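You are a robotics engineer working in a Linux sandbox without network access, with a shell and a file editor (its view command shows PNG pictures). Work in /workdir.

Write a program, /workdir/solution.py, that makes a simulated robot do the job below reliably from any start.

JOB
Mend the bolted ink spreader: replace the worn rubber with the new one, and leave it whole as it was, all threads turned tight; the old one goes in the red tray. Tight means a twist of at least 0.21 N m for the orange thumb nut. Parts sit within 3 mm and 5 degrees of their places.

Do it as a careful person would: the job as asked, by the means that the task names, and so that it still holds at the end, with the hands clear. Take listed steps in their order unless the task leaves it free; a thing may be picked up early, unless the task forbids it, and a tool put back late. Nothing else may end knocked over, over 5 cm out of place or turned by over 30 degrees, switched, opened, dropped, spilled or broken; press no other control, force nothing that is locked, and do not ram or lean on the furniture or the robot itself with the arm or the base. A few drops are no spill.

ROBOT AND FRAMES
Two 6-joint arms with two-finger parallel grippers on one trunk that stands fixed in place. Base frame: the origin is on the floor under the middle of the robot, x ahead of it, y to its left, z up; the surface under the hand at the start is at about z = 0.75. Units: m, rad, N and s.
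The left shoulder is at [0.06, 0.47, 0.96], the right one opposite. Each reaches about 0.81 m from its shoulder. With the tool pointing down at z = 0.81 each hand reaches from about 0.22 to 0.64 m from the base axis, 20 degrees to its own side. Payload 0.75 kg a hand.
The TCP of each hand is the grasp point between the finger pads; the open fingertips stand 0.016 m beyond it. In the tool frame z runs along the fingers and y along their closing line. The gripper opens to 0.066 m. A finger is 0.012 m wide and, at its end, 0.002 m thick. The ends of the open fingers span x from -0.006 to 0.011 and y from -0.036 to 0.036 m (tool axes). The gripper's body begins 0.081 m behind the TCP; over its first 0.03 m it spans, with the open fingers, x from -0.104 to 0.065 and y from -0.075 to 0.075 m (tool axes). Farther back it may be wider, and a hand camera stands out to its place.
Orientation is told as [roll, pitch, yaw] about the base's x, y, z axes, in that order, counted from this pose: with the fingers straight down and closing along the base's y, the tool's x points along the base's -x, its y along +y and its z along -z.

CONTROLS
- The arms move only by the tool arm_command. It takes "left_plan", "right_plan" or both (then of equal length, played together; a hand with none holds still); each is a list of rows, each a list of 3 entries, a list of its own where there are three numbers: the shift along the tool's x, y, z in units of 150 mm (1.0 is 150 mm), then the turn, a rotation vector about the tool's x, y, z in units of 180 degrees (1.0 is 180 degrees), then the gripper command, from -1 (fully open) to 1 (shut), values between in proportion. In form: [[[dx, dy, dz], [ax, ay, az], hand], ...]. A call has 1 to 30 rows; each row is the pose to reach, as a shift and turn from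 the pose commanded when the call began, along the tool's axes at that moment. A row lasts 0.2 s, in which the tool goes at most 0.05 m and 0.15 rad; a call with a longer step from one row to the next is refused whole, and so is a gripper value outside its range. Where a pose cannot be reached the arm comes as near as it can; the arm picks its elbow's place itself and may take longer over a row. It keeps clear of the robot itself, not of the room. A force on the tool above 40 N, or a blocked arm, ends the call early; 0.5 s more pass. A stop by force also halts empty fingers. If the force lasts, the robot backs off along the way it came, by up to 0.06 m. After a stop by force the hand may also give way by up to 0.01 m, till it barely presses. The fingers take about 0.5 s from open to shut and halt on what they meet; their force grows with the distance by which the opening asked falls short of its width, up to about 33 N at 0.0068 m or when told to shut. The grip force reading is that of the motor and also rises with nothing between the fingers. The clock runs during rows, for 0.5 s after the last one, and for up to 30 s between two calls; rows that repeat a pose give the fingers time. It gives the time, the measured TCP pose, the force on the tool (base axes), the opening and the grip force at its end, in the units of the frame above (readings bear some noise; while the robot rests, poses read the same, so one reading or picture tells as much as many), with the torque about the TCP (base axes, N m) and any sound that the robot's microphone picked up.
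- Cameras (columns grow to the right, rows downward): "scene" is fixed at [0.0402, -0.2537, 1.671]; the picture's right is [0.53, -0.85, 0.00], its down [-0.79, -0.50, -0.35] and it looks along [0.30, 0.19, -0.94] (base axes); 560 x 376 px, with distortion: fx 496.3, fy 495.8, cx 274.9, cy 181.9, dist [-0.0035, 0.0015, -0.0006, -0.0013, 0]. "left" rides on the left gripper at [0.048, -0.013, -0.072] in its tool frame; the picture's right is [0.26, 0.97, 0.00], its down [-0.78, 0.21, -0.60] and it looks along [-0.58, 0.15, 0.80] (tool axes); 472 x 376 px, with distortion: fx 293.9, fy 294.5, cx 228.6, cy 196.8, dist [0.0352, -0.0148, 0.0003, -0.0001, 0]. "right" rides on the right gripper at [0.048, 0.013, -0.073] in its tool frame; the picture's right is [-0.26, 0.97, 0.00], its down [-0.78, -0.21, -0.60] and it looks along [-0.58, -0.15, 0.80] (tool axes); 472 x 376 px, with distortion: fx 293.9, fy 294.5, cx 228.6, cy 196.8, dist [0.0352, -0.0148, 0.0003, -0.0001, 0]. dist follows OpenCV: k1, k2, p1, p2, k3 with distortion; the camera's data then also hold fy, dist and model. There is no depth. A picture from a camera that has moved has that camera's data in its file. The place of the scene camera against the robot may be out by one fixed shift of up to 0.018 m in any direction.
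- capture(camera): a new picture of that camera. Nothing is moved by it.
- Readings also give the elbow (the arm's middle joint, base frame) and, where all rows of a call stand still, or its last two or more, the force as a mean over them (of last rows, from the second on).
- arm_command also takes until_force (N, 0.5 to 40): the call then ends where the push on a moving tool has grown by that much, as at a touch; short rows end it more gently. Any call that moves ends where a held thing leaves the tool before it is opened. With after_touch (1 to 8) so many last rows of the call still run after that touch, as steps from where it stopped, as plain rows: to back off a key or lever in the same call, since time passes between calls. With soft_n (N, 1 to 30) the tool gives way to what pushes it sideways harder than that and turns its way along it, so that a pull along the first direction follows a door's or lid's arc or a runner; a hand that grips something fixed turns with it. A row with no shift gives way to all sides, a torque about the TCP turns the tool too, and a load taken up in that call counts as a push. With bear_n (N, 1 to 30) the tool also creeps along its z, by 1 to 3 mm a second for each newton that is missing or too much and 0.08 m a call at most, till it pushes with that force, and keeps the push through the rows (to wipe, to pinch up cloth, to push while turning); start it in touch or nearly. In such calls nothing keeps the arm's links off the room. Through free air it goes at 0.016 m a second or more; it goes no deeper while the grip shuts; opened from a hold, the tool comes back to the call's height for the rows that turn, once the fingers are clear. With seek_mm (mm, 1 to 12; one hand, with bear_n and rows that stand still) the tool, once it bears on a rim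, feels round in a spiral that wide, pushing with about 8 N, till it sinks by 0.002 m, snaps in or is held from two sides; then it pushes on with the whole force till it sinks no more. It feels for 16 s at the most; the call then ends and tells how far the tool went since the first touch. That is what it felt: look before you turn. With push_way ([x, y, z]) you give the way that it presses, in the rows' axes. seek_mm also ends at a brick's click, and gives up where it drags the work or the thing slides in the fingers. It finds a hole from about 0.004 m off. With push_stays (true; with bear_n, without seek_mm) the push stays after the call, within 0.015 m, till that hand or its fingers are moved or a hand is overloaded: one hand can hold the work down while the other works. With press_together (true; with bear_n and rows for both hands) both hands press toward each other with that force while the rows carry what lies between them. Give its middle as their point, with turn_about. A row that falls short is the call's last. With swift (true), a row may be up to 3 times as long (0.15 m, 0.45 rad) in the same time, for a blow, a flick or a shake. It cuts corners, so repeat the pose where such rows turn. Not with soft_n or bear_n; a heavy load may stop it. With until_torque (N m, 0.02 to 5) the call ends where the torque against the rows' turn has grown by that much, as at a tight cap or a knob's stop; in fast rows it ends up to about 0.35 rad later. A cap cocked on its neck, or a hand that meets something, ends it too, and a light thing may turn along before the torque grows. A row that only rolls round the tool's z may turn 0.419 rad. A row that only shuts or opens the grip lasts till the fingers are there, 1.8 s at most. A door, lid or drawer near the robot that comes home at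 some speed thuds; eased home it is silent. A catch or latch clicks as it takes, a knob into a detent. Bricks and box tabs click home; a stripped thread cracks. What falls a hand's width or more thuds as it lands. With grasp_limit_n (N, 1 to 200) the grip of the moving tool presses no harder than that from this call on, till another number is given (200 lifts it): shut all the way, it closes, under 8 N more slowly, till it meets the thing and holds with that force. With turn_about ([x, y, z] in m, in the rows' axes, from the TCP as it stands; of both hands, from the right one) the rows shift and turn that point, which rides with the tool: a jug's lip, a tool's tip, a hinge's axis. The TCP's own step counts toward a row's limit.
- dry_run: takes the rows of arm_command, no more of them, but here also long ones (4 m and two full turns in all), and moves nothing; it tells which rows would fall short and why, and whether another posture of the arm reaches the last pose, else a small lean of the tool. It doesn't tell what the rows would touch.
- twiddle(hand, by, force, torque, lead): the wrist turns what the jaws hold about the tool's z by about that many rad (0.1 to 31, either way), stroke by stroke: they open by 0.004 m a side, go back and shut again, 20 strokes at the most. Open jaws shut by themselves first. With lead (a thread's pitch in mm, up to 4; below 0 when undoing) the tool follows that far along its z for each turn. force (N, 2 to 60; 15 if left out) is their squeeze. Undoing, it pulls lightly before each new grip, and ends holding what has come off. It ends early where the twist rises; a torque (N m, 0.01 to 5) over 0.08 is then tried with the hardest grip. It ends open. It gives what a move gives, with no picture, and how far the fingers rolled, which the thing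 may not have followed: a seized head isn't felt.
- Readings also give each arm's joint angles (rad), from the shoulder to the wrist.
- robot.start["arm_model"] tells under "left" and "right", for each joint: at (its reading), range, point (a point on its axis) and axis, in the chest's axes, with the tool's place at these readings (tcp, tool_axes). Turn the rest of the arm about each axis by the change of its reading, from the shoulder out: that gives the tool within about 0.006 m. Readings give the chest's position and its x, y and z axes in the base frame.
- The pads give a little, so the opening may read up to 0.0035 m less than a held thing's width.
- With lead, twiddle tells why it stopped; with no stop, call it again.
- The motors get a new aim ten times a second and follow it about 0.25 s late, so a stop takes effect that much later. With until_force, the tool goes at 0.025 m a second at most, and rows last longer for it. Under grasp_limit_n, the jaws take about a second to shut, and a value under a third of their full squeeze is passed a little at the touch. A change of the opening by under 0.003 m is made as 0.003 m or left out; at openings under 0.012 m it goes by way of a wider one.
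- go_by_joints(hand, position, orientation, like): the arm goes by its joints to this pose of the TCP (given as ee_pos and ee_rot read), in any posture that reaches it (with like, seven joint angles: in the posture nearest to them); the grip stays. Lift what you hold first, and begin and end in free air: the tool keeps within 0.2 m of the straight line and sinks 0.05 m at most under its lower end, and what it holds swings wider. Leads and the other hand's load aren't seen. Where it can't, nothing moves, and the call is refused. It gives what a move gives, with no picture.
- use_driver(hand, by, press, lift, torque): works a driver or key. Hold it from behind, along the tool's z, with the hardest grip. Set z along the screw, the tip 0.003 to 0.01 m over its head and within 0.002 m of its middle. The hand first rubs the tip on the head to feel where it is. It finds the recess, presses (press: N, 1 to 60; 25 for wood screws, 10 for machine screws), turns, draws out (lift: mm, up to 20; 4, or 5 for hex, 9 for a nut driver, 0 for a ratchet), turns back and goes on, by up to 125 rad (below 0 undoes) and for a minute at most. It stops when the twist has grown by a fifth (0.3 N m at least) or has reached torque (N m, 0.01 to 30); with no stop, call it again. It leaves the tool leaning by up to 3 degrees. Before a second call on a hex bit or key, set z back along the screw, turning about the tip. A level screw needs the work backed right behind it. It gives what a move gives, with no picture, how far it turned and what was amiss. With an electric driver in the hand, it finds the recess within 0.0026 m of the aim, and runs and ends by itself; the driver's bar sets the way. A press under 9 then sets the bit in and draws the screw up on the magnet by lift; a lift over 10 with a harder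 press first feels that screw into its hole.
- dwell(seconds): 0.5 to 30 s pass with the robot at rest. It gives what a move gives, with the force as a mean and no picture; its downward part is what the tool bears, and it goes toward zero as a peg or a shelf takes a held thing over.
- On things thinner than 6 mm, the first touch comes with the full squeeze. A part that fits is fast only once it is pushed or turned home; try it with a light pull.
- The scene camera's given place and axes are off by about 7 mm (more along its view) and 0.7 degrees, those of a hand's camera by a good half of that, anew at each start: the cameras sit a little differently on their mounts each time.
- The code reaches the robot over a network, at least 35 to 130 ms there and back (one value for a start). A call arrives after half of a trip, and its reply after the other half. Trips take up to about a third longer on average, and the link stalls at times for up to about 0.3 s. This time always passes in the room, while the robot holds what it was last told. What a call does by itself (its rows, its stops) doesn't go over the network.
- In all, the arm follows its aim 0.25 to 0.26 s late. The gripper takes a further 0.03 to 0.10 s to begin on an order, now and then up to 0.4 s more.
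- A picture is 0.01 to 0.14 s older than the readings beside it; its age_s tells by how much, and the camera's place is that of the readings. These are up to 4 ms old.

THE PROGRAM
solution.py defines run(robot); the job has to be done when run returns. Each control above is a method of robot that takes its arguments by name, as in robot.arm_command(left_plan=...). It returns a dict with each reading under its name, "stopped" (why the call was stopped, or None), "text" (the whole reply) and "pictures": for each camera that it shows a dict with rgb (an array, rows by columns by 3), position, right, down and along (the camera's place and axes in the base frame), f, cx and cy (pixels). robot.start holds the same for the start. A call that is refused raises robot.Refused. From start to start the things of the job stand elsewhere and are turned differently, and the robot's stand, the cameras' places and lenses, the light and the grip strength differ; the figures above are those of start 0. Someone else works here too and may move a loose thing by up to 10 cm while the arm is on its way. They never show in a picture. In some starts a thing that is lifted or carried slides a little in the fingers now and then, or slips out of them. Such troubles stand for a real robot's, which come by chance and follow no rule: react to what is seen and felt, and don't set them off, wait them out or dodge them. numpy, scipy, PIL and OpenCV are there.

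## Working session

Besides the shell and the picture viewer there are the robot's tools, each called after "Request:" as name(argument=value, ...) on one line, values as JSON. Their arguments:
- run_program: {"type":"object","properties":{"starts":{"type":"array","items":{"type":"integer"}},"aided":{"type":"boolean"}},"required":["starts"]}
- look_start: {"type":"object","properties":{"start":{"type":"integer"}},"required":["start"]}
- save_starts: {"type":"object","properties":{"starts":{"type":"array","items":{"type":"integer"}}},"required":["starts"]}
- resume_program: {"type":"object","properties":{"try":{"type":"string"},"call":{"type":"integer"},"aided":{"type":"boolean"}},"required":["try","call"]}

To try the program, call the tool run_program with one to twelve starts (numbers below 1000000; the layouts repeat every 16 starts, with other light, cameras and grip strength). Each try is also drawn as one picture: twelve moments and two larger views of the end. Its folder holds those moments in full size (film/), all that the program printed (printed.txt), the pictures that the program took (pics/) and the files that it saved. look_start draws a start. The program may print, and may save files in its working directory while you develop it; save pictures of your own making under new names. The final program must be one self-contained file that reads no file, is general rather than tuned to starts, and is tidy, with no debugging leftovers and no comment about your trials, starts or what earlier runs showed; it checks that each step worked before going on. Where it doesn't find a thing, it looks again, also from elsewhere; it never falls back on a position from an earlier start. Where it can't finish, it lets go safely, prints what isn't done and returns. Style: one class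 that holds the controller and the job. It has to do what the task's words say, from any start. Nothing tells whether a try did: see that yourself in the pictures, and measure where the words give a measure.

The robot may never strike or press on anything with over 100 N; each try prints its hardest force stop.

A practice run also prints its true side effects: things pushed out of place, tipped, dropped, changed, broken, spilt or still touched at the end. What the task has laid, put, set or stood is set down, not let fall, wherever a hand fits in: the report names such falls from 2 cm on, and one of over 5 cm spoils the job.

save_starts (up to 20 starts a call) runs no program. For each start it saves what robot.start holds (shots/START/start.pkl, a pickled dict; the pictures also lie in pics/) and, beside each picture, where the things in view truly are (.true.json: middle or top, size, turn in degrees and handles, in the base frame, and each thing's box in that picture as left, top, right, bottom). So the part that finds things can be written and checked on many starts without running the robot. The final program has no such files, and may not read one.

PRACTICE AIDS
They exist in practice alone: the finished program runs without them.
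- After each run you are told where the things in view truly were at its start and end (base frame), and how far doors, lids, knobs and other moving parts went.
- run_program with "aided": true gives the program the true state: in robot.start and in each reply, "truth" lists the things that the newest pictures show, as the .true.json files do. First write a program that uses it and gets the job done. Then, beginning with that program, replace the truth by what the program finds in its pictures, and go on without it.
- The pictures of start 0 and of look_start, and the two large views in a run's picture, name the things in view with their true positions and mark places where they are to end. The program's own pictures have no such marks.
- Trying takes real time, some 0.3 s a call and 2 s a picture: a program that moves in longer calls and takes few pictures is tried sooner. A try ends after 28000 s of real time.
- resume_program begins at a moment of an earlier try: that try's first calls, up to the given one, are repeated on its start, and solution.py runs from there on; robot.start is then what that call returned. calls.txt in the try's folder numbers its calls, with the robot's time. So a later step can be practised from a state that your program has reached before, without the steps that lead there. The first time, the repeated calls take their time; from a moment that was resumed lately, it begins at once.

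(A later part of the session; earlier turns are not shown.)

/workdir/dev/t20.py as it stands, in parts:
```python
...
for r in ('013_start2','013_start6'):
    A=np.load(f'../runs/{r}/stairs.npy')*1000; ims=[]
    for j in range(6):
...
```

Request:
run_program(starts=[164,167,171,175,160,161,162,163,170,172,173,174])

```text
start 164: the program ran to its end; ended at 643 s after 350 calls; force stops 0; side effects: none; picture: runs/042_start164/film.png
truly, at the start (base frame, m): new rubber middle [0.337, 0.268, 0.769], turned -141.0 degrees; clamp bar middle [0.405, -0.01, 0.789], turned -90.0 degrees; orange thumb nut middle [0.405, -0.01, 0.802], turned -90.0 degrees; worn rubber middle [0.394, -0.01, 0.779], turned -90.0 degrees; red tray top [0.369, -0.204, 0.754], turned -87.0 degrees; spares board middle [0.38, 0.27, 0.758], turned -87.0 degrees; red tray middle [0.369, -0.204, 0.764], turned -87.0 degrees; spreader handle middle [0.436, -0.01, 0.783], turned -90.0 degrees; spreader jig middle [0.425, -0.01, 0.762], turned -90.0 degrees; foam offcut middle [0.635, 0.244, 0.752], its own corners [[0.558, 0.325, 0.752], [0.545, 0.182, 0.752], [0.709, 0.187, 0.752], [0.726, 0.284, 0.752]], 100% lying open; spreader leaflet middle [0.615, -0.043, 0.883], turned -88.0 degrees; flowered cloth middle [0.643, 0.312, 0.753], its own corners [[0.535, 0.425, 0.753], [0.525, 0.222, 0.751], [0.739, 0.28, 0.756], [0.715, 0.372, 0.752]], 100% lying open; cloth scrap middle [0.526, 0.408, 0.751], its own corners [[0.499, 0.454, 0.751], [0.504, 0.391, 0.751], [0.543, 0.364, 0.751], [0.563, 0.424, 0.751]], 100% lying open; rubber band middle [0.459, -0.431, 0.751], turned -90.0 degrees; cord offcut middle [0.511, -0.432, 0.752]
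truly, at the end (base frame, m): new rubber middle [0.394, -0.008, 0.779], turned -91.0 degrees; clamp bar middle [0.406, -0.01, 0.789], turned -91.0 degrees; orange thumb nut middle [0.405, -0.009, 0.802], turned -139.0 degrees; worn rubber middle [0.37, -0.201, 0.758], turned -177.0 degrees; red tray top [0.37, -0.203, 0.754], turned -87.0 degrees; cardboard sheet middle [0.375, -0.59, 0.752], turned -90.0 degrees; rubber band middle [0.459, -0.431, 0.751], turned -90.0 degrees; masking tape wad middle [0.432, -0.565, 0.758], turned -115.0 degrees; spares board middle [0.38, 0.27, 0.758], turned -87.0 degrees; rubber band middle [0.482, -0.501, 0.752], turned -90.0 degrees; rubber band middle [0.489, -0.5, 0.755], turned -90.0 degrees; rubber band middle [0.488, -0.499, 0.751], turned -90.0 degrees; cord offcut middle [0.511, -0.432, 0.752]; cloth scrap middle [0.526, 0.408, 0.751], its own corners [[0.499, 0.454, 0.751], [0.504, 0.391, 0.751], [0.543, 0.364, 0.751], [0.563, 0.424, 0.751]], 100% lying open; cardboard disc middle [0.483, -0.56, 0.751], turned -90.0 degrees; bottle cap middle [0.554, -0.603, 0.89], turned -162.0 degrees
The spreader is mended and the worn rubber lies in the red tray.
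calls 350 clock 642.9 real 1564

start 167: the program ran to its end; ended at 668 s after 367 calls; force stops 0; side effects: none; picture: runs/042_start167/film.png
truly, at the start (base frame, m): new rubber middle [0.396, 0.272, 0.77], turned 68.0 degrees; clamp bar middle [0.455, 0.04, 0.789], turned -90.0 degrees; orange thumb nut middle [0.455, 0.04, 0.802], turned -90.0 degrees; worn rubber middle [0.444, 0.04, 0.779], turned -90.0 degrees; red tray top [0.436, -0.19, 0.754], turned -72.0 degrees; red tray middle [0.436, -0.19, 0.764], turned -72.0 degrees; spreader handle middle [0.486, 0.04, 0.783], turned -90.0 degrees; spreader jig middle [0.475, 0.04, 0.762], turned -90.0 degrees; spares board middle [0.436, 0.278, 0.758], turned -91.0 degrees; rubber band middle [0.509, -0.381, 0.751], turned -90.0 degrees; spreader leaflet middle [0.685, 0.01, 0.883], turned -90.0 degrees; cord offcut middle [0.561, -0.382, 0.752]
truly, at the end (base frame, m): new rubber middle [0.445, 0.04, 0.779], turned -91.0 degrees; clamp bar middle [0.456, 0.04, 0.789], turned -91.0 degrees; orange thumb nut middle [0.455, 0.04, 0.802], turned -116.0 degrees; worn rubber middle [0.434, -0.191, 0.758], turned -162.0 degrees; red tray top [0.437, -0.189, 0.754], turned -72.0 degrees; cardboard sheet middle [0.425, -0.54, 0.752], turned -90.0 degrees; masking tape wad middle [0.482, -0.515, 0.758], turned -115.0 degrees; spares board middle [0.436, 0.278, 0.758], turned -91.0 degrees; rubber band middle [0.509, -0.381, 0.751], turned -90.0 degrees; rubber band middle [0.53, -0.455, 0.754], turned -90.0 degrees; rubber band middle [0.532, -0.451, 0.752], turned -90.0 degrees; rubber band middle [0.539, -0.45, 0.755], turned -90.0 degrees; rubber band middle [0.538, -0.449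, 0.751], turned -90.0 degrees; cardboard disc middle [0.533, -0.51, 0.751], turned -90.0 degrees; cord offcut middle [0.561, -0.382, 0.752]; jar lid middle [0.614, -0.426, 0.813], turned -90.0 degrees
The spreader is mended and the worn rubber lies in the red tray.
calls 367 clock 667.8 real 1551

start 171: the program ran to its end; ended at 625 s after 363 calls; force stops 0; side effects: none; picture: runs/042_start171/film.png
truly, at the start (base frame, m): new rubber middle [0.5, 0.145, 0.77], turned 110.0 degrees; clamp bar middle [0.455, -0.06, 0.789], turned -90.0 degrees; orange thumb nut middle [0.455, -0.06, 0.802], turned -90.0 degrees; worn rubber middle [0.444, -0.06, 0.779], turned -90.0 degrees; red tray top [0.461, -0.309, 0.754], turned -92.0 degrees; spares board middle [0.44, 0.198, 0.758], turned -99.0 degrees; red tray middle [0.461, -0.309, 0.764], turned -92.0 degrees; spreader handle middle [0.486, -0.06, 0.783], turned -90.0 degrees; spreader jig middle [0.475, -0.06, 0.762], turned -90.0 degrees; spreader leaflet middle [0.685, -0.09, 0.883], turned -90.0 degrees; rubber band middle [0.508, -0.481, 0.751], turned -90.0 degrees; cloth scrap middle [0.576, 0.358, 0.751], its own corners [[0.549, 0.404, 0.751], [0.554, 0.341, 0.751], [0.593, 0.314, 0.751], [0.613, 0.374, 0.751]], 100% lying open; cord offcut middle [0.561, -0.482, 0.752]; foam offcut middle [0.685, 0.194, 0.752], its own corners [[0.608, 0.275, 0.752], [0.595, 0.132, 0.752], [0.759, 0.137, 0.752], [0.776, 0.234, 0.752]], 100% lying open; flowered cloth middle [0.693, 0.261, 0.753], its own corners [[0.585, 0.375, 0.753], [0.575, 0.172, 0.751], [0.789, 0.23, 0.756], [0.765, 0.322, 0.752]], 100% lying open
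truly, at the end (base frame, m): new rubber middle [0.445, -0.058, 0.779], turned -91.0 degrees; clamp bar middle [0.455, -0.059, 0.789], turned -90.0 degrees; orange thumb nut middle [0.455, -0.059, 0.802], turned -138.0 degrees; worn rubber middle [0.459, -0.308, 0.758], turned -2.0 degrees; red tray top [0.462, -0.308, 0.754], turned -92.0 degrees; red tray middle [0.462, -0.308, 0.764], turned -92.0 degrees; rubber band middle [0.508, -0.481, 0.751], turned -90.0 degrees; cardboard sheet middle [0.425, -0.64, 0.752], turned -90.0 degrees; masking tape wad middle [0.482, -0.615, 0.758], turned -115.0 degrees; rubber band middle [0.53, -0.555, 0.754], turned -90.0 degrees; rubber band middle [0.532, -0.551, 0.752], turned -90.0 degrees; rubber band middle [0.539, -0.55, 0.755], turned -90.0 degrees; rubber band middle [0.538, -0.549, 0.751], turned -90.0 degrees; spares board middle [0.44, 0.198, 0.758], turned -99.0 degrees; cord offcut middle [0.561, -0.482, 0.752]; cardboard disc middle [0.533, -0.61, 0.751], turned -90.0 degrees
The spreader is mended and the worn rubber lies in the red tray.
calls 363 clock 625.2 real 1557

start 175: the program ran to its end; ended at 576 s after 328 calls; force stops 0; side effects: none; picture: runs/042_start175/film.png
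truly, at the start (base frame, m): new rubber middle [0.391, 0.273, 0.771], turned -111.0 degrees; clamp bar middle [0.405, -0.01, 0.789], turned -90.0 degrees; orange thumb nut middle [0.405, -0.01, 0.802], turned -90.0 degrees; worn rubber middle [0.394, -0.01, 0.779], turned -90.0 degrees; red tray top [0.389, -0.212, 0.754], turned -89.0 degrees; red tray middle [0.389, -0.212, 0.764], turned -89.0 degrees; spreader handle middle [0.436, -0.01, 0.783], turned -90.0 degrees; spreader jig middle [0.425, -0.01, 0.762], turned -90.0 degrees; spares board middle [0.41, 0.25, 0.758], turned -92.0 degrees; spreader leaflet middle [0.635, -0.04, 0.883], turned -90.0 degrees; rubber band middle [0.458, -0.431, 0.751], turned -90.0 degrees; cord offcut middle [0.511, -0.432, 0.752]
truly, at the end (base frame, m): new rubber middle [0.394, -0.008, 0.779], turned -91.0 degrees; clamp bar middle [0.405, -0.009, 0.789], turned -91.0 degrees; orange thumb nut middle [0.405, -0.009, 0.802], turned -149.0 degrees; worn rubber middle [0.39, -0.211, 0.758], turned -179.0 degrees; rubber band middle [0.458, -0.431, 0.751], turned -90.0 degrees; cardboard sheet middle [0.375, -0.59, 0.752], turned -90.0 degrees; masking tape wad middle [0.432, -0.565, 0.758], turned -115.0 degrees; rubber band middle [0.48, -0.505, 0.754], turned -90.0 degrees; rubber band middle [0.482, -0.501, 0.752], turned -90.0 degrees; rubber band middle [0.489, -0.5, 0.755], turned -90.0 degrees; rubber band middle [0.488, -0.499, 0.751], turned -90.0 degrees; spares board middle [0.41, 0.25, 0.758], turned -92.0 degrees; cord offcut middle [0.511, -0.432, 0.752]; jar lid middle [0.564, -0.476, 0.813], turned -90.0 degrees; cloth scrap middle [0.526, 0.408, 0.751], its own corners [[0.499, 0.454, 0.751], [0.504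, 0.391, 0.751], [0.543, 0.364, 0.751], [0.563, 0.424, 0.751]], 100% lying open; bottle cap middle [0.554, -0.603, 0.89], turned -162.0 degrees
203 the left arm was stopped: stopped in row 8 (left hand): the held thing left the tool; the commanded pose is now the measured one
The spreader is mended and the worn rubber lies in the red tray.
calls 328 clock 576.0 real 1385

start 160: the program ran to its end; ended at 635 s after 363 calls; force stops 0; side effects: none; picture: runs/042_start160/film.png
truly, at the start (base frame, m): new rubber middle [0.386, 0.071, 0.768], turned 19.0 degrees; clamp bar middle [0.405, -0.11, 0.789], turned -90.0 degrees; orange thumb nut middle [0.405, -0.11, 0.802], turned -90.0 degrees; worn rubber middle [0.394, -0.11, 0.779], turned -90.0 degrees; red tray top [0.395, -0.35, 0.754], turned -100.0 degrees; spreader handle middle [0.436, -0.11, 0.783], turned -90.0 degrees; spares board middle [0.387, 0.143, 0.758], turned -95.0 degrees; spreader jig middle [0.425, -0.11, 0.762], turned -90.0 degrees; red tray middle [0.395, -0.35, 0.764], turned -100.0 degrees; spreader leaflet middle [0.612, -0.134, 0.883], turned -90.0 degrees; rubber band middle [0.458, -0.531, 0.751], turned -90.0 degrees; foam offcut middle [0.635, 0.144, 0.752], its own corners [[0.558, 0.225, 0.752], [0.545, 0.082, 0.752], [0.709, 0.087, 0.752], [0.726, 0.184, 0.752]], 100% lying open; cord offcut middle [0.511, -0.532, 0.752]; jar lid middle [0.564, -0.576, 0.813], turned -90.0 degrees; flowered cloth middle [0.643, 0.211, 0.753], its own corners [[0.535, 0.325, 0.753], [0.525, 0.122, 0.751], [0.739, 0.18, 0.756], [0.715, 0.272, 0.752]], 100% lying open; rubber band middle [0.489, -0.6, 0.755], turned -90.0 degrees
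truly, at the end (base frame, m): new rubber middle [0.395, -0.109, 0.779], turned -91.0 degrees; clamp bar middle [0.406, -0.109, 0.789], turned -91.0 degrees; orange thumb nut middle [0.405, -0.109, 0.802], turned -151.0 degrees; worn rubber middle [0.394, -0.351, 0.758], turned -10.0 degrees; red tray top [0.395, -0.35, 0.754], turned -100.0 degrees; red tray middle [0.395, -0.35, 0.764], turned -100.0 degrees; rubber band middle [0.458, -0.531, 0.751], turned -90.0 degrees; cord offcut middle [0.511, -0.532, 0.752]; rubber band middle [0.48, -0.605, 0.754], turned -90.0 degrees; rubber band middle [0.482, -0.601, 0.752], turned -90.0 degrees; rubber band middle [0.489, -0.6, 0.755], turned -90.0 degrees; jar lid middle [0.564, -0.576, 0.813], turned -90.0 degrees; rubber band middle [0.488, -0.599, 0.751], turned -90.0 degrees; masking tape wad middle [0.432, -0.665, 0.758], turned -115.0 degrees; cloth scrap middle [0.526, 0.308, 0.751], its own corners [[0.499, 0.354, 0.751], [0.504, 0.291, 0.751], [0.543, 0.264, 0.751], [0.563, 0.324, 0.751]], 100% lying open; cardboard sheet middle [0.375, -0.69, 0.752], turned -90.0 degrees
The spreader is mended and the worn rubber lies in the red tray.
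calls 363 clock 634.6 real 1537

start 161: the program ran to its end; ended at 695 s after 395 calls; force stops 0; side effects: none; picture: runs/042_start161/film.png
truly, at the start (base frame, m): new rubber middle [0.403, 0.328, 0.768], turned -170.0 degrees; clamp bar middle [0.405, 0.04, 0.789], turned -90.0 degrees; orange thumb nut middle [0.405, 0.04, 0.802], turned -90.0 degrees; worn rubber middle [0.394, 0.04, 0.779], turned -90.0 degrees; red tray top [0.385, -0.17, 0.754], turned -94.0 degrees; red tray middle [0.385, -0.17, 0.764], turned -94.0 degrees; spreader handle middle [0.436, 0.04, 0.783], turned -90.0 degrees; spreader jig middle [0.425, 0.04, 0.762], turned -90.0 degrees; spreader leaflet middle [0.617, 0.011, 0.883], turned -91.0 degrees; spares board middle [0.379, 0.325, 0.758], turned -90.0 degrees; jar lid middle [0.564, -0.426, 0.813], turned -90.0 degrees
truly, at the end (base frame, m): new rubber middle [0.395, 0.039, 0.779], turned -91.0 degrees; clamp bar middle [0.406, 0.039, 0.789], turned -91.0 degrees; orange thumb nut middle [0.405, 0.04, 0.802], turned 175.0 degrees; worn rubber middle [0.384, -0.172, 0.758], turned -4.0 degrees; red tray top [0.386, -0.17, 0.754], turned -94.0 degrees; spares board middle [0.379, 0.325, 0.758], turned -90.0 degrees; cardboard sheet middle [0.375, -0.54, 0.752], turned -90.0 degrees; masking tape wad middle [0.432, -0.515, 0.758], turned -115.0 degrees; rubber band middle [0.458, -0.381, 0.751], turned -90.0 degrees; bottle cap middle [0.554, -0.553, 0.89], turned -162.0 degrees; rubber band middle [0.48, -0.455, 0.754], turned -90.0 degrees; rubber band middle [0.482, -0.451, 0.752], turned -90.0 degrees; rubber band middle [0.489, -0.45, 0.755], turned -90.0 degrees; rubber band middle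 [0.488, -0.449, 0.751], turned -90.0 degrees; cardboard disc middle [0.483, -0.51, 0.751], turned -90.0 degrees; jar lid middle [0.564, -0.426, 0.813], turned -90.0 degrees
74 the left arm was stopped: stopped in row 5 (left hand): the held thing left the tool; the commanded pose is now the measured one
153 the right arm was stopped: stopped in row 20 (right hand): the held thing left the tool; the commanded pose is now the measured one
268 the thumb nut does not get down to its place on the spreader
287 the thumb nut does not get down to its place on the spreader
The spreader is mended and the worn rubber lies in the red tray.
calls 395 clock 694.7 real 1709

start 162: the program ran to its end; ended at 660 s after 351 calls; force stops 0; side effects: none; picture: runs/042_start162/film.png
truly, at the start (base frame, m): new rubber middle [0.263, 0.303, 0.77], turned 101.0 degrees; clamp bar middle [0.355, -0.01, 0.789], turned -90.0 degrees; orange thumb nut middle [0.355, -0.01, 0.802], turned -90.0 degrees; worn rubber middle [0.344, -0.01, 0.779], turned -90.0 degrees; red tray top [0.352, -0.236, 0.754], turned -86.0 degrees; red tray middle [0.352, -0.236, 0.764], turned -86.0 degrees; spares board middle [0.346, 0.233, 0.758], turned -91.0 degrees; spreader handle middle [0.386, -0.01, 0.783], turned -90.0 degrees; spreader leaflet middle [0.566, -0.042, 0.883], turned -91.0 degrees; spreader jig middle [0.375, -0.01, 0.762], turned -90.0 degrees; rubber band middle [0.409, -0.431, 0.751], turned -90.0 degrees; cord offcut middle [0.461, -0.432, 0.752]; jar lid middle [0.514, -0.476, 0.813], turned -90.0 degrees; foam offcut middle [0.585, 0.244, 0.752], its own corners [[0.508, 0.325, 0.752], [0.495, 0.182, 0.752], [0.659, 0.187, 0.752], [0.676, 0.284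, 0.752]], 100% lying open; pigment jar middle [0.514, -0.476, 0.784], turned -90.0 degrees; flowered cloth middle [0.593, 0.312, 0.753], its own corners [[0.485, 0.425, 0.753], [0.475, 0.222, 0.751], [0.689, 0.28, 0.756], [0.665, 0.372, 0.752]], 100% lying open
truly, at the end (base frame, m): new rubber middle [0.344, -0.01, 0.779], turned -91.0 degrees; clamp bar middle [0.356, -0.01, 0.789], turned -91.0 degrees; orange thumb nut middle [0.355, -0.01, 0.802], turned -130.0 degrees; worn rubber middle [0.352, -0.238, 0.758], turned -176.0 degrees; red tray top [0.352, -0.236, 0.754], turned -86.0 degrees; rubber band middle [0.409, -0.431, 0.751], turned -90.0 degrees; jar lid middle [0.514, -0.476, 0.813], turned -90.0 degrees; rubber band middle [0.43, -0.505, 0.754], turned -90.0 degrees; masking tape wad middle [0.382, -0.565, 0.758], turned -115.0 degrees; bottle cap middle [0.504, -0.603, 0.89], turned -162.0 degrees; rubber band middle [0.432, -0.501, 0.752], turned -90.0 degrees; rubber band middle [0.439, -0.5, 0.755], turned -90.0 degrees; rubber band middle [0.438, -0.499, 0.751], turned -90.0 degrees; cardboard sheet middle [0.325, -0.59, 0.752], turned -90.0 degrees; cord offcut middle [0.461, -0.432, 0.752]; cardboard disc middle [0.433, -0.56, 0.751], turned -90.0 degrees
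The spreader is mended and the worn rubber lies in the red tray.
calls 351 clock 659.5 real 1703

start 163: the program ran to its end; ended at 601 s after 341 calls; force stops 0; side effects: none; picture: runs/042_start163/film.png
truly, at the start (base frame, m): new rubber middle [0.293, 0.338, 0.769], turned -47.0 degrees; clamp bar middle [0.355, 0.04, 0.789], turned -90.0 degrees; orange thumb nut middle [0.355, 0.04, 0.802], turned -90.0 degrees; worn rubber middle [0.344, 0.04, 0.779], turned -90.0 degrees; red tray top [0.35, -0.154, 0.754], turned -82.0 degrees; red tray middle [0.35, -0.154, 0.764], turned -82.0 degrees; spreader handle middle [0.386, 0.04, 0.783], turned -90.0 degrees; spreader jig middle [0.375, 0.04, 0.762], turned -90.0 degrees; spreader leaflet middle [0.585, 0.01, 0.883], turned -90.0 degrees; spares board middle [0.366, 0.281, 0.758], turned -91.0 degrees; rubber band middle [0.408, -0.381, 0.751], turned -90.0 degrees; cord offcut middle [0.461, -0.382, 0.752]; rubber band middle [0.439, -0.45, 0.755], turned -90.0 degrees; rubber band middle [0.438, -0.449, 0.751], turned -90.0 degrees; rubber band middle [0.432, -0.451, 0.752], turned -90.0 degrees; rubber band middle [0.43, -0.455, 0.754], turned -90.0 degrees
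truly, at the end (base frame, m): new rubber middle [0.345, 0.039, 0.779], turned -90.0 degrees; clamp bar middle [0.355, 0.039, 0.789], turned -90.0 degrees; orange thumb nut middle [0.356, 0.039, 0.802], turned -131.0 degrees; worn rubber middle [0.35, -0.154, 0.758], turned -172.0 degrees; red tray top [0.351, -0.154, 0.754], turned -82.0 degrees; bottle cap middle [0.504, -0.553, 0.89], turned -162.0 degrees; masking tape wad middle [0.382, -0.515, 0.758], turned -115.0 degrees; cardboard sheet middle [0.325, -0.54, 0.752], turned -90.0 degrees; rubber band middle [0.408, -0.381, 0.751], turned -90.0 degrees; rubber band middle [0.43, -0.455, 0.754], turned -90.0 degrees; rubber band middle [0.432, -0.451, 0.752], turned -90.0 degrees; rubber band middle [0.439, -0.45, 0.755], turned -90.0 degrees; rubber band middle [0.438, -0.449, 0.751], turned -90.0 degrees; jar lid middle [0.514, -0.426, 0.813], turned -90.0 degrees; cardboard disc middle [0.433, -0.51, 0.751], turned -90.0 degrees; spares board middle [0.366, 0.281, 0.758], turned -91.0 degrees
The spreader is mended and the worn rubber lies in the red tray.
calls 341 clock 600.5 real 1472

start 170: the program ran to its end; ended at 675 s after 387 calls; force stops 0; side effects: none; picture: runs/042_start170/film.png
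truly, at the start (base frame, m): new rubber middle [0.483, 0.18, 0.771], turned 169.0 degrees; clamp bar middle [0.455, -0.16, 0.789], turned -90.0 degrees; orange thumb nut middle [0.455, -0.16, 0.802], turned -90.0 degrees; worn rubber middle [0.444, -0.16, 0.779], turned -90.0 degrees; red tray top [0.435, -0.389, 0.754], turned -89.0 degrees; spares board middle [0.457, 0.102, 0.758], turned -91.0 degrees; red tray middle [0.435, -0.389, 0.764], turned -89.0 degrees; spreader handle middle [0.486, -0.16, 0.783], turned -90.0 degrees; spreader jig middle [0.475, -0.16, 0.762], turned -90.0 degrees; rubber band middle [0.508, -0.581, 0.751], turned -90.0 degrees; cord offcut middle [0.561, -0.582, 0.752]; spreader leaflet middle [0.685, -0.19, 0.883], turned -90.0 degrees; rubber band middle [0.539, -0.65, 0.755], turned -90.0 degrees; rubber band middle [0.532, -0.651, 0.752], turned -90.0 degrees; rubber band middle [0.538, -0.649, 0.751], turned -90.0 degrees; rubber band middle [0.53, -0.655, 0.754], turned -90.0 degrees
truly, at the end (base frame, m): new rubber middle [0.444, -0.16, 0.779], turned -90.0 degrees; clamp bar middle [0.455, -0.161, 0.789], turned -90.0 degrees; orange thumb nut middle [0.455, -0.16, 0.802], turned -130.0 degrees; worn rubber middle [0.436, -0.389, 0.758], turned 1.0 degrees; red tray top [0.436, -0.389, 0.754], turned -89.0 degrees; red tray middle [0.436, -0.389, 0.764], turned -89.0 degrees; rubber band middle [0.508, -0.581, 0.751], turned -90.0 degrees; cord offcut middle [0.561, -0.582, 0.752]; rubber band middle [0.53, -0.655, 0.754], turned -90.0 degrees; rubber band middle [0.532, -0.651, 0.752], turned -90.0 degrees; rubber band middle [0.539, -0.65, 0.755], turned -90.0 degrees; rubber band middle [0.538, -0.649, 0.751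], turned -90.0 degrees; jar lid middle [0.614, -0.626, 0.813], turned -90.0 degrees; masking tape wad middle [0.482, -0.715, 0.758], turned -115.0 degrees; spreader handle middle [0.486, -0.16, 0.783], turned -91.0 degrees; cardboard sheet middle [0.425, -0.74, 0.752], turned -90.0 degrees
208 the new rubber does not get down to its place on the spreader
The spreader is mended and the worn rubber lies in the red tray.
calls 387 clock 675.2 real 1836

start 172: the program ran to its end; ended at 603 s after 352 calls; force stops 0; side effects: none; picture: runs/042_start172/film.png
truly, at the start (base frame, m): new rubber middle [0.334, 0.3, 0.769], turned -63.0 degrees; clamp bar middle [0.355, -0.06, 0.789], turned -90.0 degrees; orange thumb nut middle [0.355, -0.06, 0.802], turned -90.0 degrees; worn rubber middle [0.344, -0.06, 0.779], turned -90.0 degrees; red tray top [0.315, -0.275, 0.754], turned -88.0 degrees; spreader handle middle [0.386, -0.06, 0.783], turned -90.0 degrees; spreader jig middle [0.375, -0.06, 0.762], turned -90.0 degrees; red tray middle [0.315, -0.275, 0.764], turned -88.0 degrees; spares board middle [0.356, 0.199, 0.758], turned -94.0 degrees; spreader leaflet middle [0.585, -0.09, 0.883], turned -90.0 degrees; foam offcut middle [0.585, 0.194, 0.752], its own corners [[0.508, 0.275, 0.752], [0.495, 0.132, 0.752], [0.659, 0.137, 0.752], [0.676, 0.234, 0.752]], 100% lying open; flowered cloth middle [0.593, 0.262, 0.753], its own corners [[0.485, 0.375, 0.753], [0.475, 0.172, 0.751], [0.689, 0.23, 0.756], [0.665, 0.322, 0.752]], 100% lying open; rubber band middle [0.409, -0.481, 0.751], turned -90.0 degrees; cord offcut middle [0.461, -0.482, 0.752]
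truly, at the end (base frame, m): new rubber middle [0.344, -0.059, 0.779], turned -91.0 degrees; clamp bar middle [0.355, -0.059, 0.789], turned -91.0 degrees; orange thumb nut middle [0.355, -0.06, 0.802], turned -123.0 degrees; worn rubber middle [0.315, -0.274, 0.758], turned -178.0 degrees; red tray top [0.315, -0.275, 0.754], turned -88.0 degrees; rubber band middle [0.409, -0.481, 0.751], turned -90.0 degrees; red tray middle [0.315, -0.275, 0.764], turned -88.0 degrees; jar lid middle [0.514, -0.526, 0.813], turned -90.0 degrees; cord offcut middle [0.461, -0.482, 0.752]; rubber band middle [0.43, -0.555, 0.754], turned -90.0 degrees; rubber band middle [0.439, -0.55, 0.755], turned -90.0 degrees; rubber band middle [0.432, -0.551, 0.752], turned -90.0 degrees; rubber band middle [0.438, -0.549, 0.751], turned -90.0 degrees; masking tape wad middle [0.382, -0.615, 0.758], turned -115.0 degrees; cloth scrap middle [0.476, 0.358, 0.751], its own corners [[0.449, 0.404, 0.751], [0.454, 0.341, 0.751], [0.493, 0.314, 0.751], [0.513, 0.374, 0.751]], 100% lying open; pigment jar middle [0.514, -0.526, 0.784], turned -90.0 degrees
168 the new rubber does not get down to its place on the spreader
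The spreader is mended and the worn rubber lies in the red tray.
calls 352 clock 602.6 real 1531

start 173: the program ran to its end; ended at 559 s after 336 calls; force stops 0; side effects: none; picture: runs/042_start173/film.png
truly, at the start (base frame, m): new rubber middle [0.388, 0.134, 0.763], turned -21.0 degrees; clamp bar middle [0.405, -0.16, 0.789], turned -90.0 degrees; orange thumb nut middle [0.405, -0.16, 0.802], turned -90.0 degrees; worn rubber middle [0.394, -0.16, 0.779], turned -90.0 degrees; red tray top [0.372, -0.39, 0.754], turned -87.0 degrees; red tray middle [0.372, -0.39, 0.764], turned -87.0 degrees; spares board middle [0.39, 0.103, 0.758], turned -94.0 degrees; spreader handle middle [0.436, -0.16, 0.783], turned -90.0 degrees; spreader jig middle [0.425, -0.16, 0.762], turned -90.0 degrees; spreader leaflet middle [0.618, -0.211, 0.883], turned -90.0 degrees; foam offcut middle [0.635, 0.094, 0.752], its own corners [[0.558, 0.175, 0.752], [0.545, 0.032, 0.752], [0.709, 0.037, 0.752], [0.726, 0.134, 0.752]], 100% lying open; cloth scrap middle [0.526, 0.258, 0.751], its own corners [[0.499, 0.304, 0.751], [0.504, 0.241, 0.751], [0.543, 0.214, 0.751], [0.563, 0.274, 0.751]], 100% lying open; flowered cloth middle [0.643, 0.161, 0.753], its own corners [[0.535, 0.275, 0.753], [0.525, 0.072, 0.751], [0.739, 0.13, 0.756], [0.715, 0.222, 0.752]], 100% lying open; jar lid middle [0.564, -0.626, 0.813], turned -90.0 degrees
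truly, at the end (base frame, m): new rubber middle [0.395, -0.159, 0.779], turned -91.0 degrees; clamp bar middle [0.406, -0.159, 0.789], turned -91.0 degrees; orange thumb nut middle [0.405, -0.16, 0.802], turned -150.0 degrees; worn rubber middle [0.371, -0.391, 0.758], turned 2.0 degrees; red tray top [0.372, -0.39, 0.754], turned -87.0 degrees; red tray middle [0.372, -0.39, 0.764], turned -87.0 degrees; rubber band middle [0.458, -0.581, 0.751], turned -90.0 degrees; cord offcut middle [0.511, -0.582, 0.752]; jar lid middle [0.564, -0.626, 0.813], turned -90.0 degrees; rubber band middle [0.48, -0.655, 0.754], turned -90.0 degrees; rubber band middle [0.482, -0.651, 0.752], turned -90.0 degrees; rubber band middle [0.489, -0.65, 0.755], turned -90.0 degrees; rubber band middle [0.488, -0.649, 0.751], turned -90.0 degrees; spreader handle middle [0.436, -0.16, 0.783], turned -91.0 degrees; cloth scrap middle [0.526, 0.258, 0.751], its own corners [[0.499, 0.304, 0.751], [0.504, 0.241, 0.751], [0.543, 0.214, 0.751], [0.563, 0.274, 0.751]], 100% lying open; spreader jig middle [0.425, -0.16, 0.762], turned -90.0 degrees
The spreader is mended and the worn rubber lies in the red tray.
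calls 336 clock 559.0 real 1531

start 174: the program ran to its end; ended at 642 s after 353 calls; force stops 0; side effects: none; picture: runs/042_start174/film.png
truly, at the start (base frame, m): new rubber middle [0.294, 0.218, 0.765], turned -118.0 degrees; clamp bar middle [0.355, -0.16, 0.789], turned -90.0 degrees; orange thumb nut middle [0.355, -0.16, 0.802], turned -90.0 degrees; worn rubber middle [0.344, -0.16, 0.779], turned -90.0 degrees; red tray top [0.337, -0.359, 0.754], turned -92.0 degrees; red tray middle [0.337, -0.359, 0.764], turned -92.0 degrees; spreader leaflet middle [0.57, -0.189, 0.883], turned -89.0 degrees; spares board middle [0.349, 0.087, 0.758], turned -93.0 degrees; spreader handle middle [0.386, -0.16, 0.783], turned -90.0 degrees; spreader jig middle [0.375, -0.16, 0.762], turned -90.0 degrees; rubber band middle [0.408, -0.581, 0.751], turned -90.0 degrees; jar lid middle [0.514, -0.626, 0.813], turned -90.0 degrees; cord offcut middle [0.461, -0.582, 0.752]; pigment jar middle [0.514, -0.626, 0.784], turned -90.0 degrees; lead connector middle [0.688, -0.439, 0.755], turned 95.0 degrees; rubber band middle [0.439, -0.65, 0.755], turned -90.0 degrees
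truly, at the end (base frame, m): new rubber middle [0.345, -0.158, 0.779], turned -91.0 degrees; clamp bar middle [0.355, -0.159, 0.789], turned -91.0 degrees; orange thumb nut middle [0.355, -0.159, 0.802], turned -155.0 degrees; worn rubber middle [0.337, -0.365, 0.758], turned -1.0 degrees; red tray top [0.337, -0.367, 0.754], turned -92.0 degrees; red tray middle [0.337, -0.367, 0.764], turned -92.0 degrees; rubber band middle [0.408, -0.581, 0.751], turned -90.0 degrees; cord offcut middle [0.461, -0.582, 0.752]; jar lid middle [0.514, -0.626, 0.813], turned -90.0 degrees; rubber band middle [0.43, -0.655, 0.754], turned -90.0 degrees; rubber band middle [0.439, -0.65, 0.755], turned -90.0 degrees; rubber band middle [0.432, -0.651, 0.752], turned -90.0 degrees; rubber band middle [0.438, -0.649, 0.751], turned -90.0 degrees; cloth scrap middle [0.476, 0.258, 0.751], its own corners [[0.449, 0.304, 0.751], [0.454, 0.241, 0.751], [0.493, 0.214, 0.751], [0.513, 0.274, 0.751]], 100% lying open; pigment jar middle [0.514, -0.626, 0.784], turned -90.0 degrees; masking tape wad middle [0.382, -0.715, 0.758], turned -115.0 degrees
The spreader is mended and the worn rubber lies in the red tray.
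calls 353 clock 642.1 real 1748
```

```bash
cd /workdir/dev; cat t52.py; python3 t52.py 042; grep -h -c "" ../runs/042*/dev.txt; grep "START_NUT\|TROUBLE" ../runs/042*/dev.txt | sed 's/..\/runs\///' | cut -c1-170
```

```text
import glob,re,sys
for f in sorted(glob.glob('/workdir/runs/%s*/dev.txt'%sys.argv[1])):
    L=open(f).read().split('\n'); out=[]
    for l in L:
        m=re.search(r'roll 0\.0[47] None (\w) \[[^\]]*\] q6 (\S+) F \[([^\]]*)\] M \[([^\]]*)\]',l)
        if m: out.append((float(m.group(2)),float(m.group(4).split()[2])))
    if out: print(f.split('/')[-2], 'turn %.2f'%(out[-1][0]-out[0][0]),' '.join('%d'%round(b*100) for a,b in out))
042_start160 turn 0.97 7 4 8 12 17 21 24 23 30 35 27 23 26 26 38 28 47 35
042_start161 turn 0.80 13 12 8 15 14 17 22 20 31 32 29 36 38 35 34 41 46
042_start162 turn 0.39 15 16 16 22 24 35 38 47
042_start163 turn 0.81 13 13 19 19 17 19 23 35 31 31 33 32 36 39 40 37 43 44
042_start164 turn 0.67 14 6 9 14 21 7 9 40 38 18 45 13 18 61
042_start167 turn 0.32 23 6 7 40 18 9 53
042_start170 turn 1.26 4 6 10 10 9 10 13 12 21 18 17 19 16 24 36 41 33 28 29 39 36 35 49
042_start171 turn 0.94 5 4 13 6 4 8 9 12 32 23 21 27 17 32 27 34 42 39
042_start172 turn 0.61 6 10 9 20 10 16 17 14 19 40 45
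042_start173 turn 0.31 24 28 31 32 36 38 42 42
042_start174 turn 1.38 1 1 9 2 -1 5 4 5 4 8 8 8 16 14 18 23 21 25 22 30 44 44
042_start175 turn 0.73 13 14 16 18 21 9 8 13 25 30 36 39 42
303
369
300
304
307
305
343
327
307
315
339
299
042_start160/dev.txt:[267 473s] START_NUT True [ 1.13  1.24 50.4 ]
042_start161/dev.txt:[74 164s] TROUBLE the left arm was stopped: stopped in row 5 (left hand): the held thing left the tool; the commanded pose is now the measured one
042_start161/dev.txt:[153 298s] TROUBLE the right arm was stopped: stopped in row 20 (right hand): the held thing left the tool; the commanded pose is now the measured on
042_start161/dev.txt:[268 492s] START_NUT False [ 2.74 -3.06 53.54]
042_start161/dev.txt:[268 492s] TROUBLE the thumb nut does not get down to its place on the spreader
042_start161/dev.txt:[287 517s] START_NUT False [ 2.48 -1.65 53.17]
042_start161/dev.txt:[287 517s] TROUBLE the thumb nut does not get down to its place on the spreader
042_start161/dev.txt:[305 542s] START_NUT True [ 3.09 -3.82 44.89]
042_start162/dev.txt:[259 496s] START_NUT True [ 0.33  0.3  49.56]
042_start163/dev.txt:[250 449s] START_NUT True [ 1.1  -1.42 49.41]
042_start164/dev.txt:[258 480s] START_NUT True [-1.22 -0.38 49.36]
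042_start167/dev.txt:[277 516s] START_NUT True [ 0.97 -0.37 49.39]
042_start170/dev.txt:[208 379s] TROUBLE the new rubber does not get down to its place on the spreader
042_start170/dev.txt:[290 508s] START_NUT True [ 0.04  0.15 50.14]
042_start171/dev.txt:[268 470s] START_NUT True [ 0.98  1.46 49.23]
042_start172/dev.txt:[168 314s] TROUBLE the new rubber does not get down to its place on the spreader
042_start172/dev.txt:[266 454s] START_NUT True [-0.58  1.97 49.66]
042_start173/dev.txt:[255 411s] START_NUT True [ 0.8   2.07 48.85]
042_start174/dev.txt:[259 486s] START_NUT True [ 0.67  2.04 49.06]
042_start175/dev.txt:[203 376s] TROUBLE the left arm was stopped: stopped in row 8 (left hand): the held thing left the tool; the commanded pose is now the measured one
042_start175/dev.txt:[235 423s] START_NUT True [ 0.04  1.16 49.77]
```

```bash
cd /workdir; ls runs/042_start161; cat runs/042_start161/printed.txt; head -c 1500 runs/042_start161/calls.txt; grep -n "STOP: [a-z]" runs/042*/dev.txt | grep -v "STOP: None" | sed 's/runs\///' | cut -c1-260 | head -60
```

```text
calls.txt
dev.txt
film
film.png
fits.pkl
log.pkl
pics
printed.txt
solution.py
state_s01_0.txt
state_s02_16.txt
state_s03_96.txt
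state_s04_98.txt
state_s05_125.txt
state_s06_128.txt
state_s07_177.txt
state_s08_214.txt
state_s09_244.txt
state_s10_391.txt
state_s11_393.txt
state_s12_395.txt
74 the left arm was stopped: stopped in row 5 (left hand): the held thing left the tool; the commanded pose is now the measured one
153 the right arm was stopped: stopped in row 20 (right hand): the held thing left the tool; the commanded pose is now the measured one
268 the thumb nut does not get down to its place on the spreader
287 the thumb nut does not get down to its place on the spreader
The spreader is mended and the worn rubber lies in the red tray.
calls 395 clock 694.7 real 1709
1 13.9 s arm_command
2 17.1 s arm_command
3 17.2 s capture
4 21.7 s arm_command
5 21.8 s capture
6 29.9 s arm_command
7 31.5 s arm_command
8 31.6 s capture
9 36.1 s arm_command
10 40.1 s arm_command
11 40.2 s capture
12 44.8 s arm_command
13 44.9 s capture
14 51.4 s arm_command
15 54.0 s arm_command
16 54.1 s capture
17 55.8 s arm_command
18 57.6 s arm_command
19 57.8 s capture
20 59.3 s arm_command
21 60.5 s arm_command
22 62.5 s arm_command
23 63.9 s arm_command
24 65.3 s arm_command
25 66.5 s arm_command
26 69.9 s arm_command
27 71.1 s arm_command
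28 72.6 s arm_command
29 76.0 s arm_command
30 77.4 s arm_command
31 79.4 s arm_command
32 80.6 s arm_command
33 84.0 s arm_command
34 85.3 s arm_command
35 86.7 s arm_command
36 90.1 s arm_command
37 91.5 s arm_command
38 93.5 s arm_command
39 94.7 s arm_command
40 98.2 s arm_command
41 99.4 s arm_command
42 100.8 s arm_command
43 104.2 s arm_command
44 106.4 s arm_command
45 107.6 s arm_command
46 111.0 s arm_command
47 112.4 s arm_command
48 113.8 s arm_command
49 117.2 s arm_command
50 119.2 s arm_command
51 120.4 s arm_command
52 123.8 s arm_command
53 125.0 s arm_command
54 126.5 s arm_command
55 130.1 s arm_command
56 131.5 s arm_command
57 133.5 s arm_command
58 134.7 s arm_command
59 138.1 s arm_command
60 139.3 s arm_command
61 140.8 s arm_command
62 144.3 s arm_command
63 146.7 s arm_command
64 147.9 s arm_command
65 151.3 s arm_command
66 152.5 s arm_command
67 154.0 s arm_command
68 155.6 s arm_command
69 155.7 s cap042_start160/dev.txt:266:[325 590s] arm_command {'until_torque': 0.1} STOP: stopped in row 26 (right hand): the torque grew by the amount asked; the commanded pose is now the measured one | right joints allow a turn about the tool's z of: [0.698, -5.236] / sto
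042_start161/dev.txt:75:[74 164s] arm_command {} STOP: stopped in row 5 (left hand): the held thing left the tool; the commanded pose is now the measured one | left joints allow a turn about the tool's z of: [5.236, -0.873] / stopped in row 5 (left hand): the 
042_start161/dev.txt:144:[153 298s] arm_command {} STOP: stopped in row 20 (right hand): the held thing left the tool; the commanded pose is now the measured one | right joints allow a turn about the tool's z of: [5.585, -0.524] / stopped in row 20 (right hand
042_start161/dev.txt:332:[359 656s] arm_command {'until_torque': 0.1} STOP: stopped in row 12 (left hand): the torque grew by the amount asked; the commanded pose is now the measured one | left joints allow a turn about the tool's z of: [3.491, -2.443] / stopp
042_start162/dev.txt:273:[323 624s] arm_command {'until_torque': 0.1} STOP: stopped in row 17 (right hand): the torque grew by the amount asked; the commanded pose is now the measured one | right joints allow a turn about the tool's z of: [2.793, -3.142] / sto
042_start163/dev.txt:267:[304 559s] arm_command {'until_torque': 0.1} STOP: stopped in row 17 (left hand): the torque grew by the amount asked; the commanded pose is now the measured one | left joints allow a turn about the tool's z of: [2.793, -3.316] / stopp
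042_start164/dev.txt:274:[317 602s] arm_command {'until_torque': 0.1} STOP: stopped in row 16 (right hand): the torque grew by the amount asked; the commanded pose is now the measured one | right joints allow a turn about the tool's z of: [2.967, -2.967] / sto
042_start167/dev.txt:278:[339 634s] arm_command {'until_torque': 0.1} STOP: stopped in row 14 (left hand): the torque grew by the amount asked; the commanded pose is now the measured one | left joints allow a turn about the tool's z of: [3.316, -2.618] / stopp
042_start170/dev.txt:301:[342 618s] arm_command {'until_torque': 0.1} STOP: stopped in row 24 (right hand): the torque grew by the amount asked; the commanded pose is now the measured one | right joints allow a turn about the tool's z of: [1.222, -4.712] / sto
042_start171/dev.txt:290:[326 582s] arm_command {'until_torque': 0.1} STOP: stopped in row 24 (right hand): the torque grew by the amount asked; the commanded pose is now the measured one | right joints allow a turn about the tool's z of: [1.222, -4.887] / sto
042_start172/dev.txt:277:[322 569s] arm_command {'until_torque': 0.1} STOP: stopped in row 14 (right hand): the torque grew by the amount asked; the commanded pose is now the measured one | right joints allow a turn about the tool's z of: [3.316, -2.618] / sto
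042_start173/dev.txt:288:[309 526s] arm_command {'until_torque': 0.1} STOP: stopped in row 17 (right hand): the torque grew by the amount asked; the commanded pose is now the measured one | right joints allow a turn about the tool's z of: [2.793, -3.316] / sto
042_start174/dev.txt:298:[311 593s] arm_command {'until_torque': 0.1} STOP: stopped in row 12 (right hand): the torque grew by the amount asked; the commanded pose is now the measured one | right joints allow a turn about the tool's z of: [3.665, -2.443] / sto
042_start175/dev.txt:183:[203 376s] arm_command {} STOP: stopped in row 8 (left hand): the held thing left the tool; the commanded pose is now the measured one | left joints allow a turn about the tool's z of: [2.443, -3.491] / stopped in row 8 (left hand): th
042_start175/dev.txt:267:[297 540s] arm_command {'until_torque': 0.1} STOP: stopped in row 16 (right hand): the torque grew by the amount asked; the commanded pose is now the measured one | right joints allow a turn about the tool's z of: [2.793, -3.142] / sto
```

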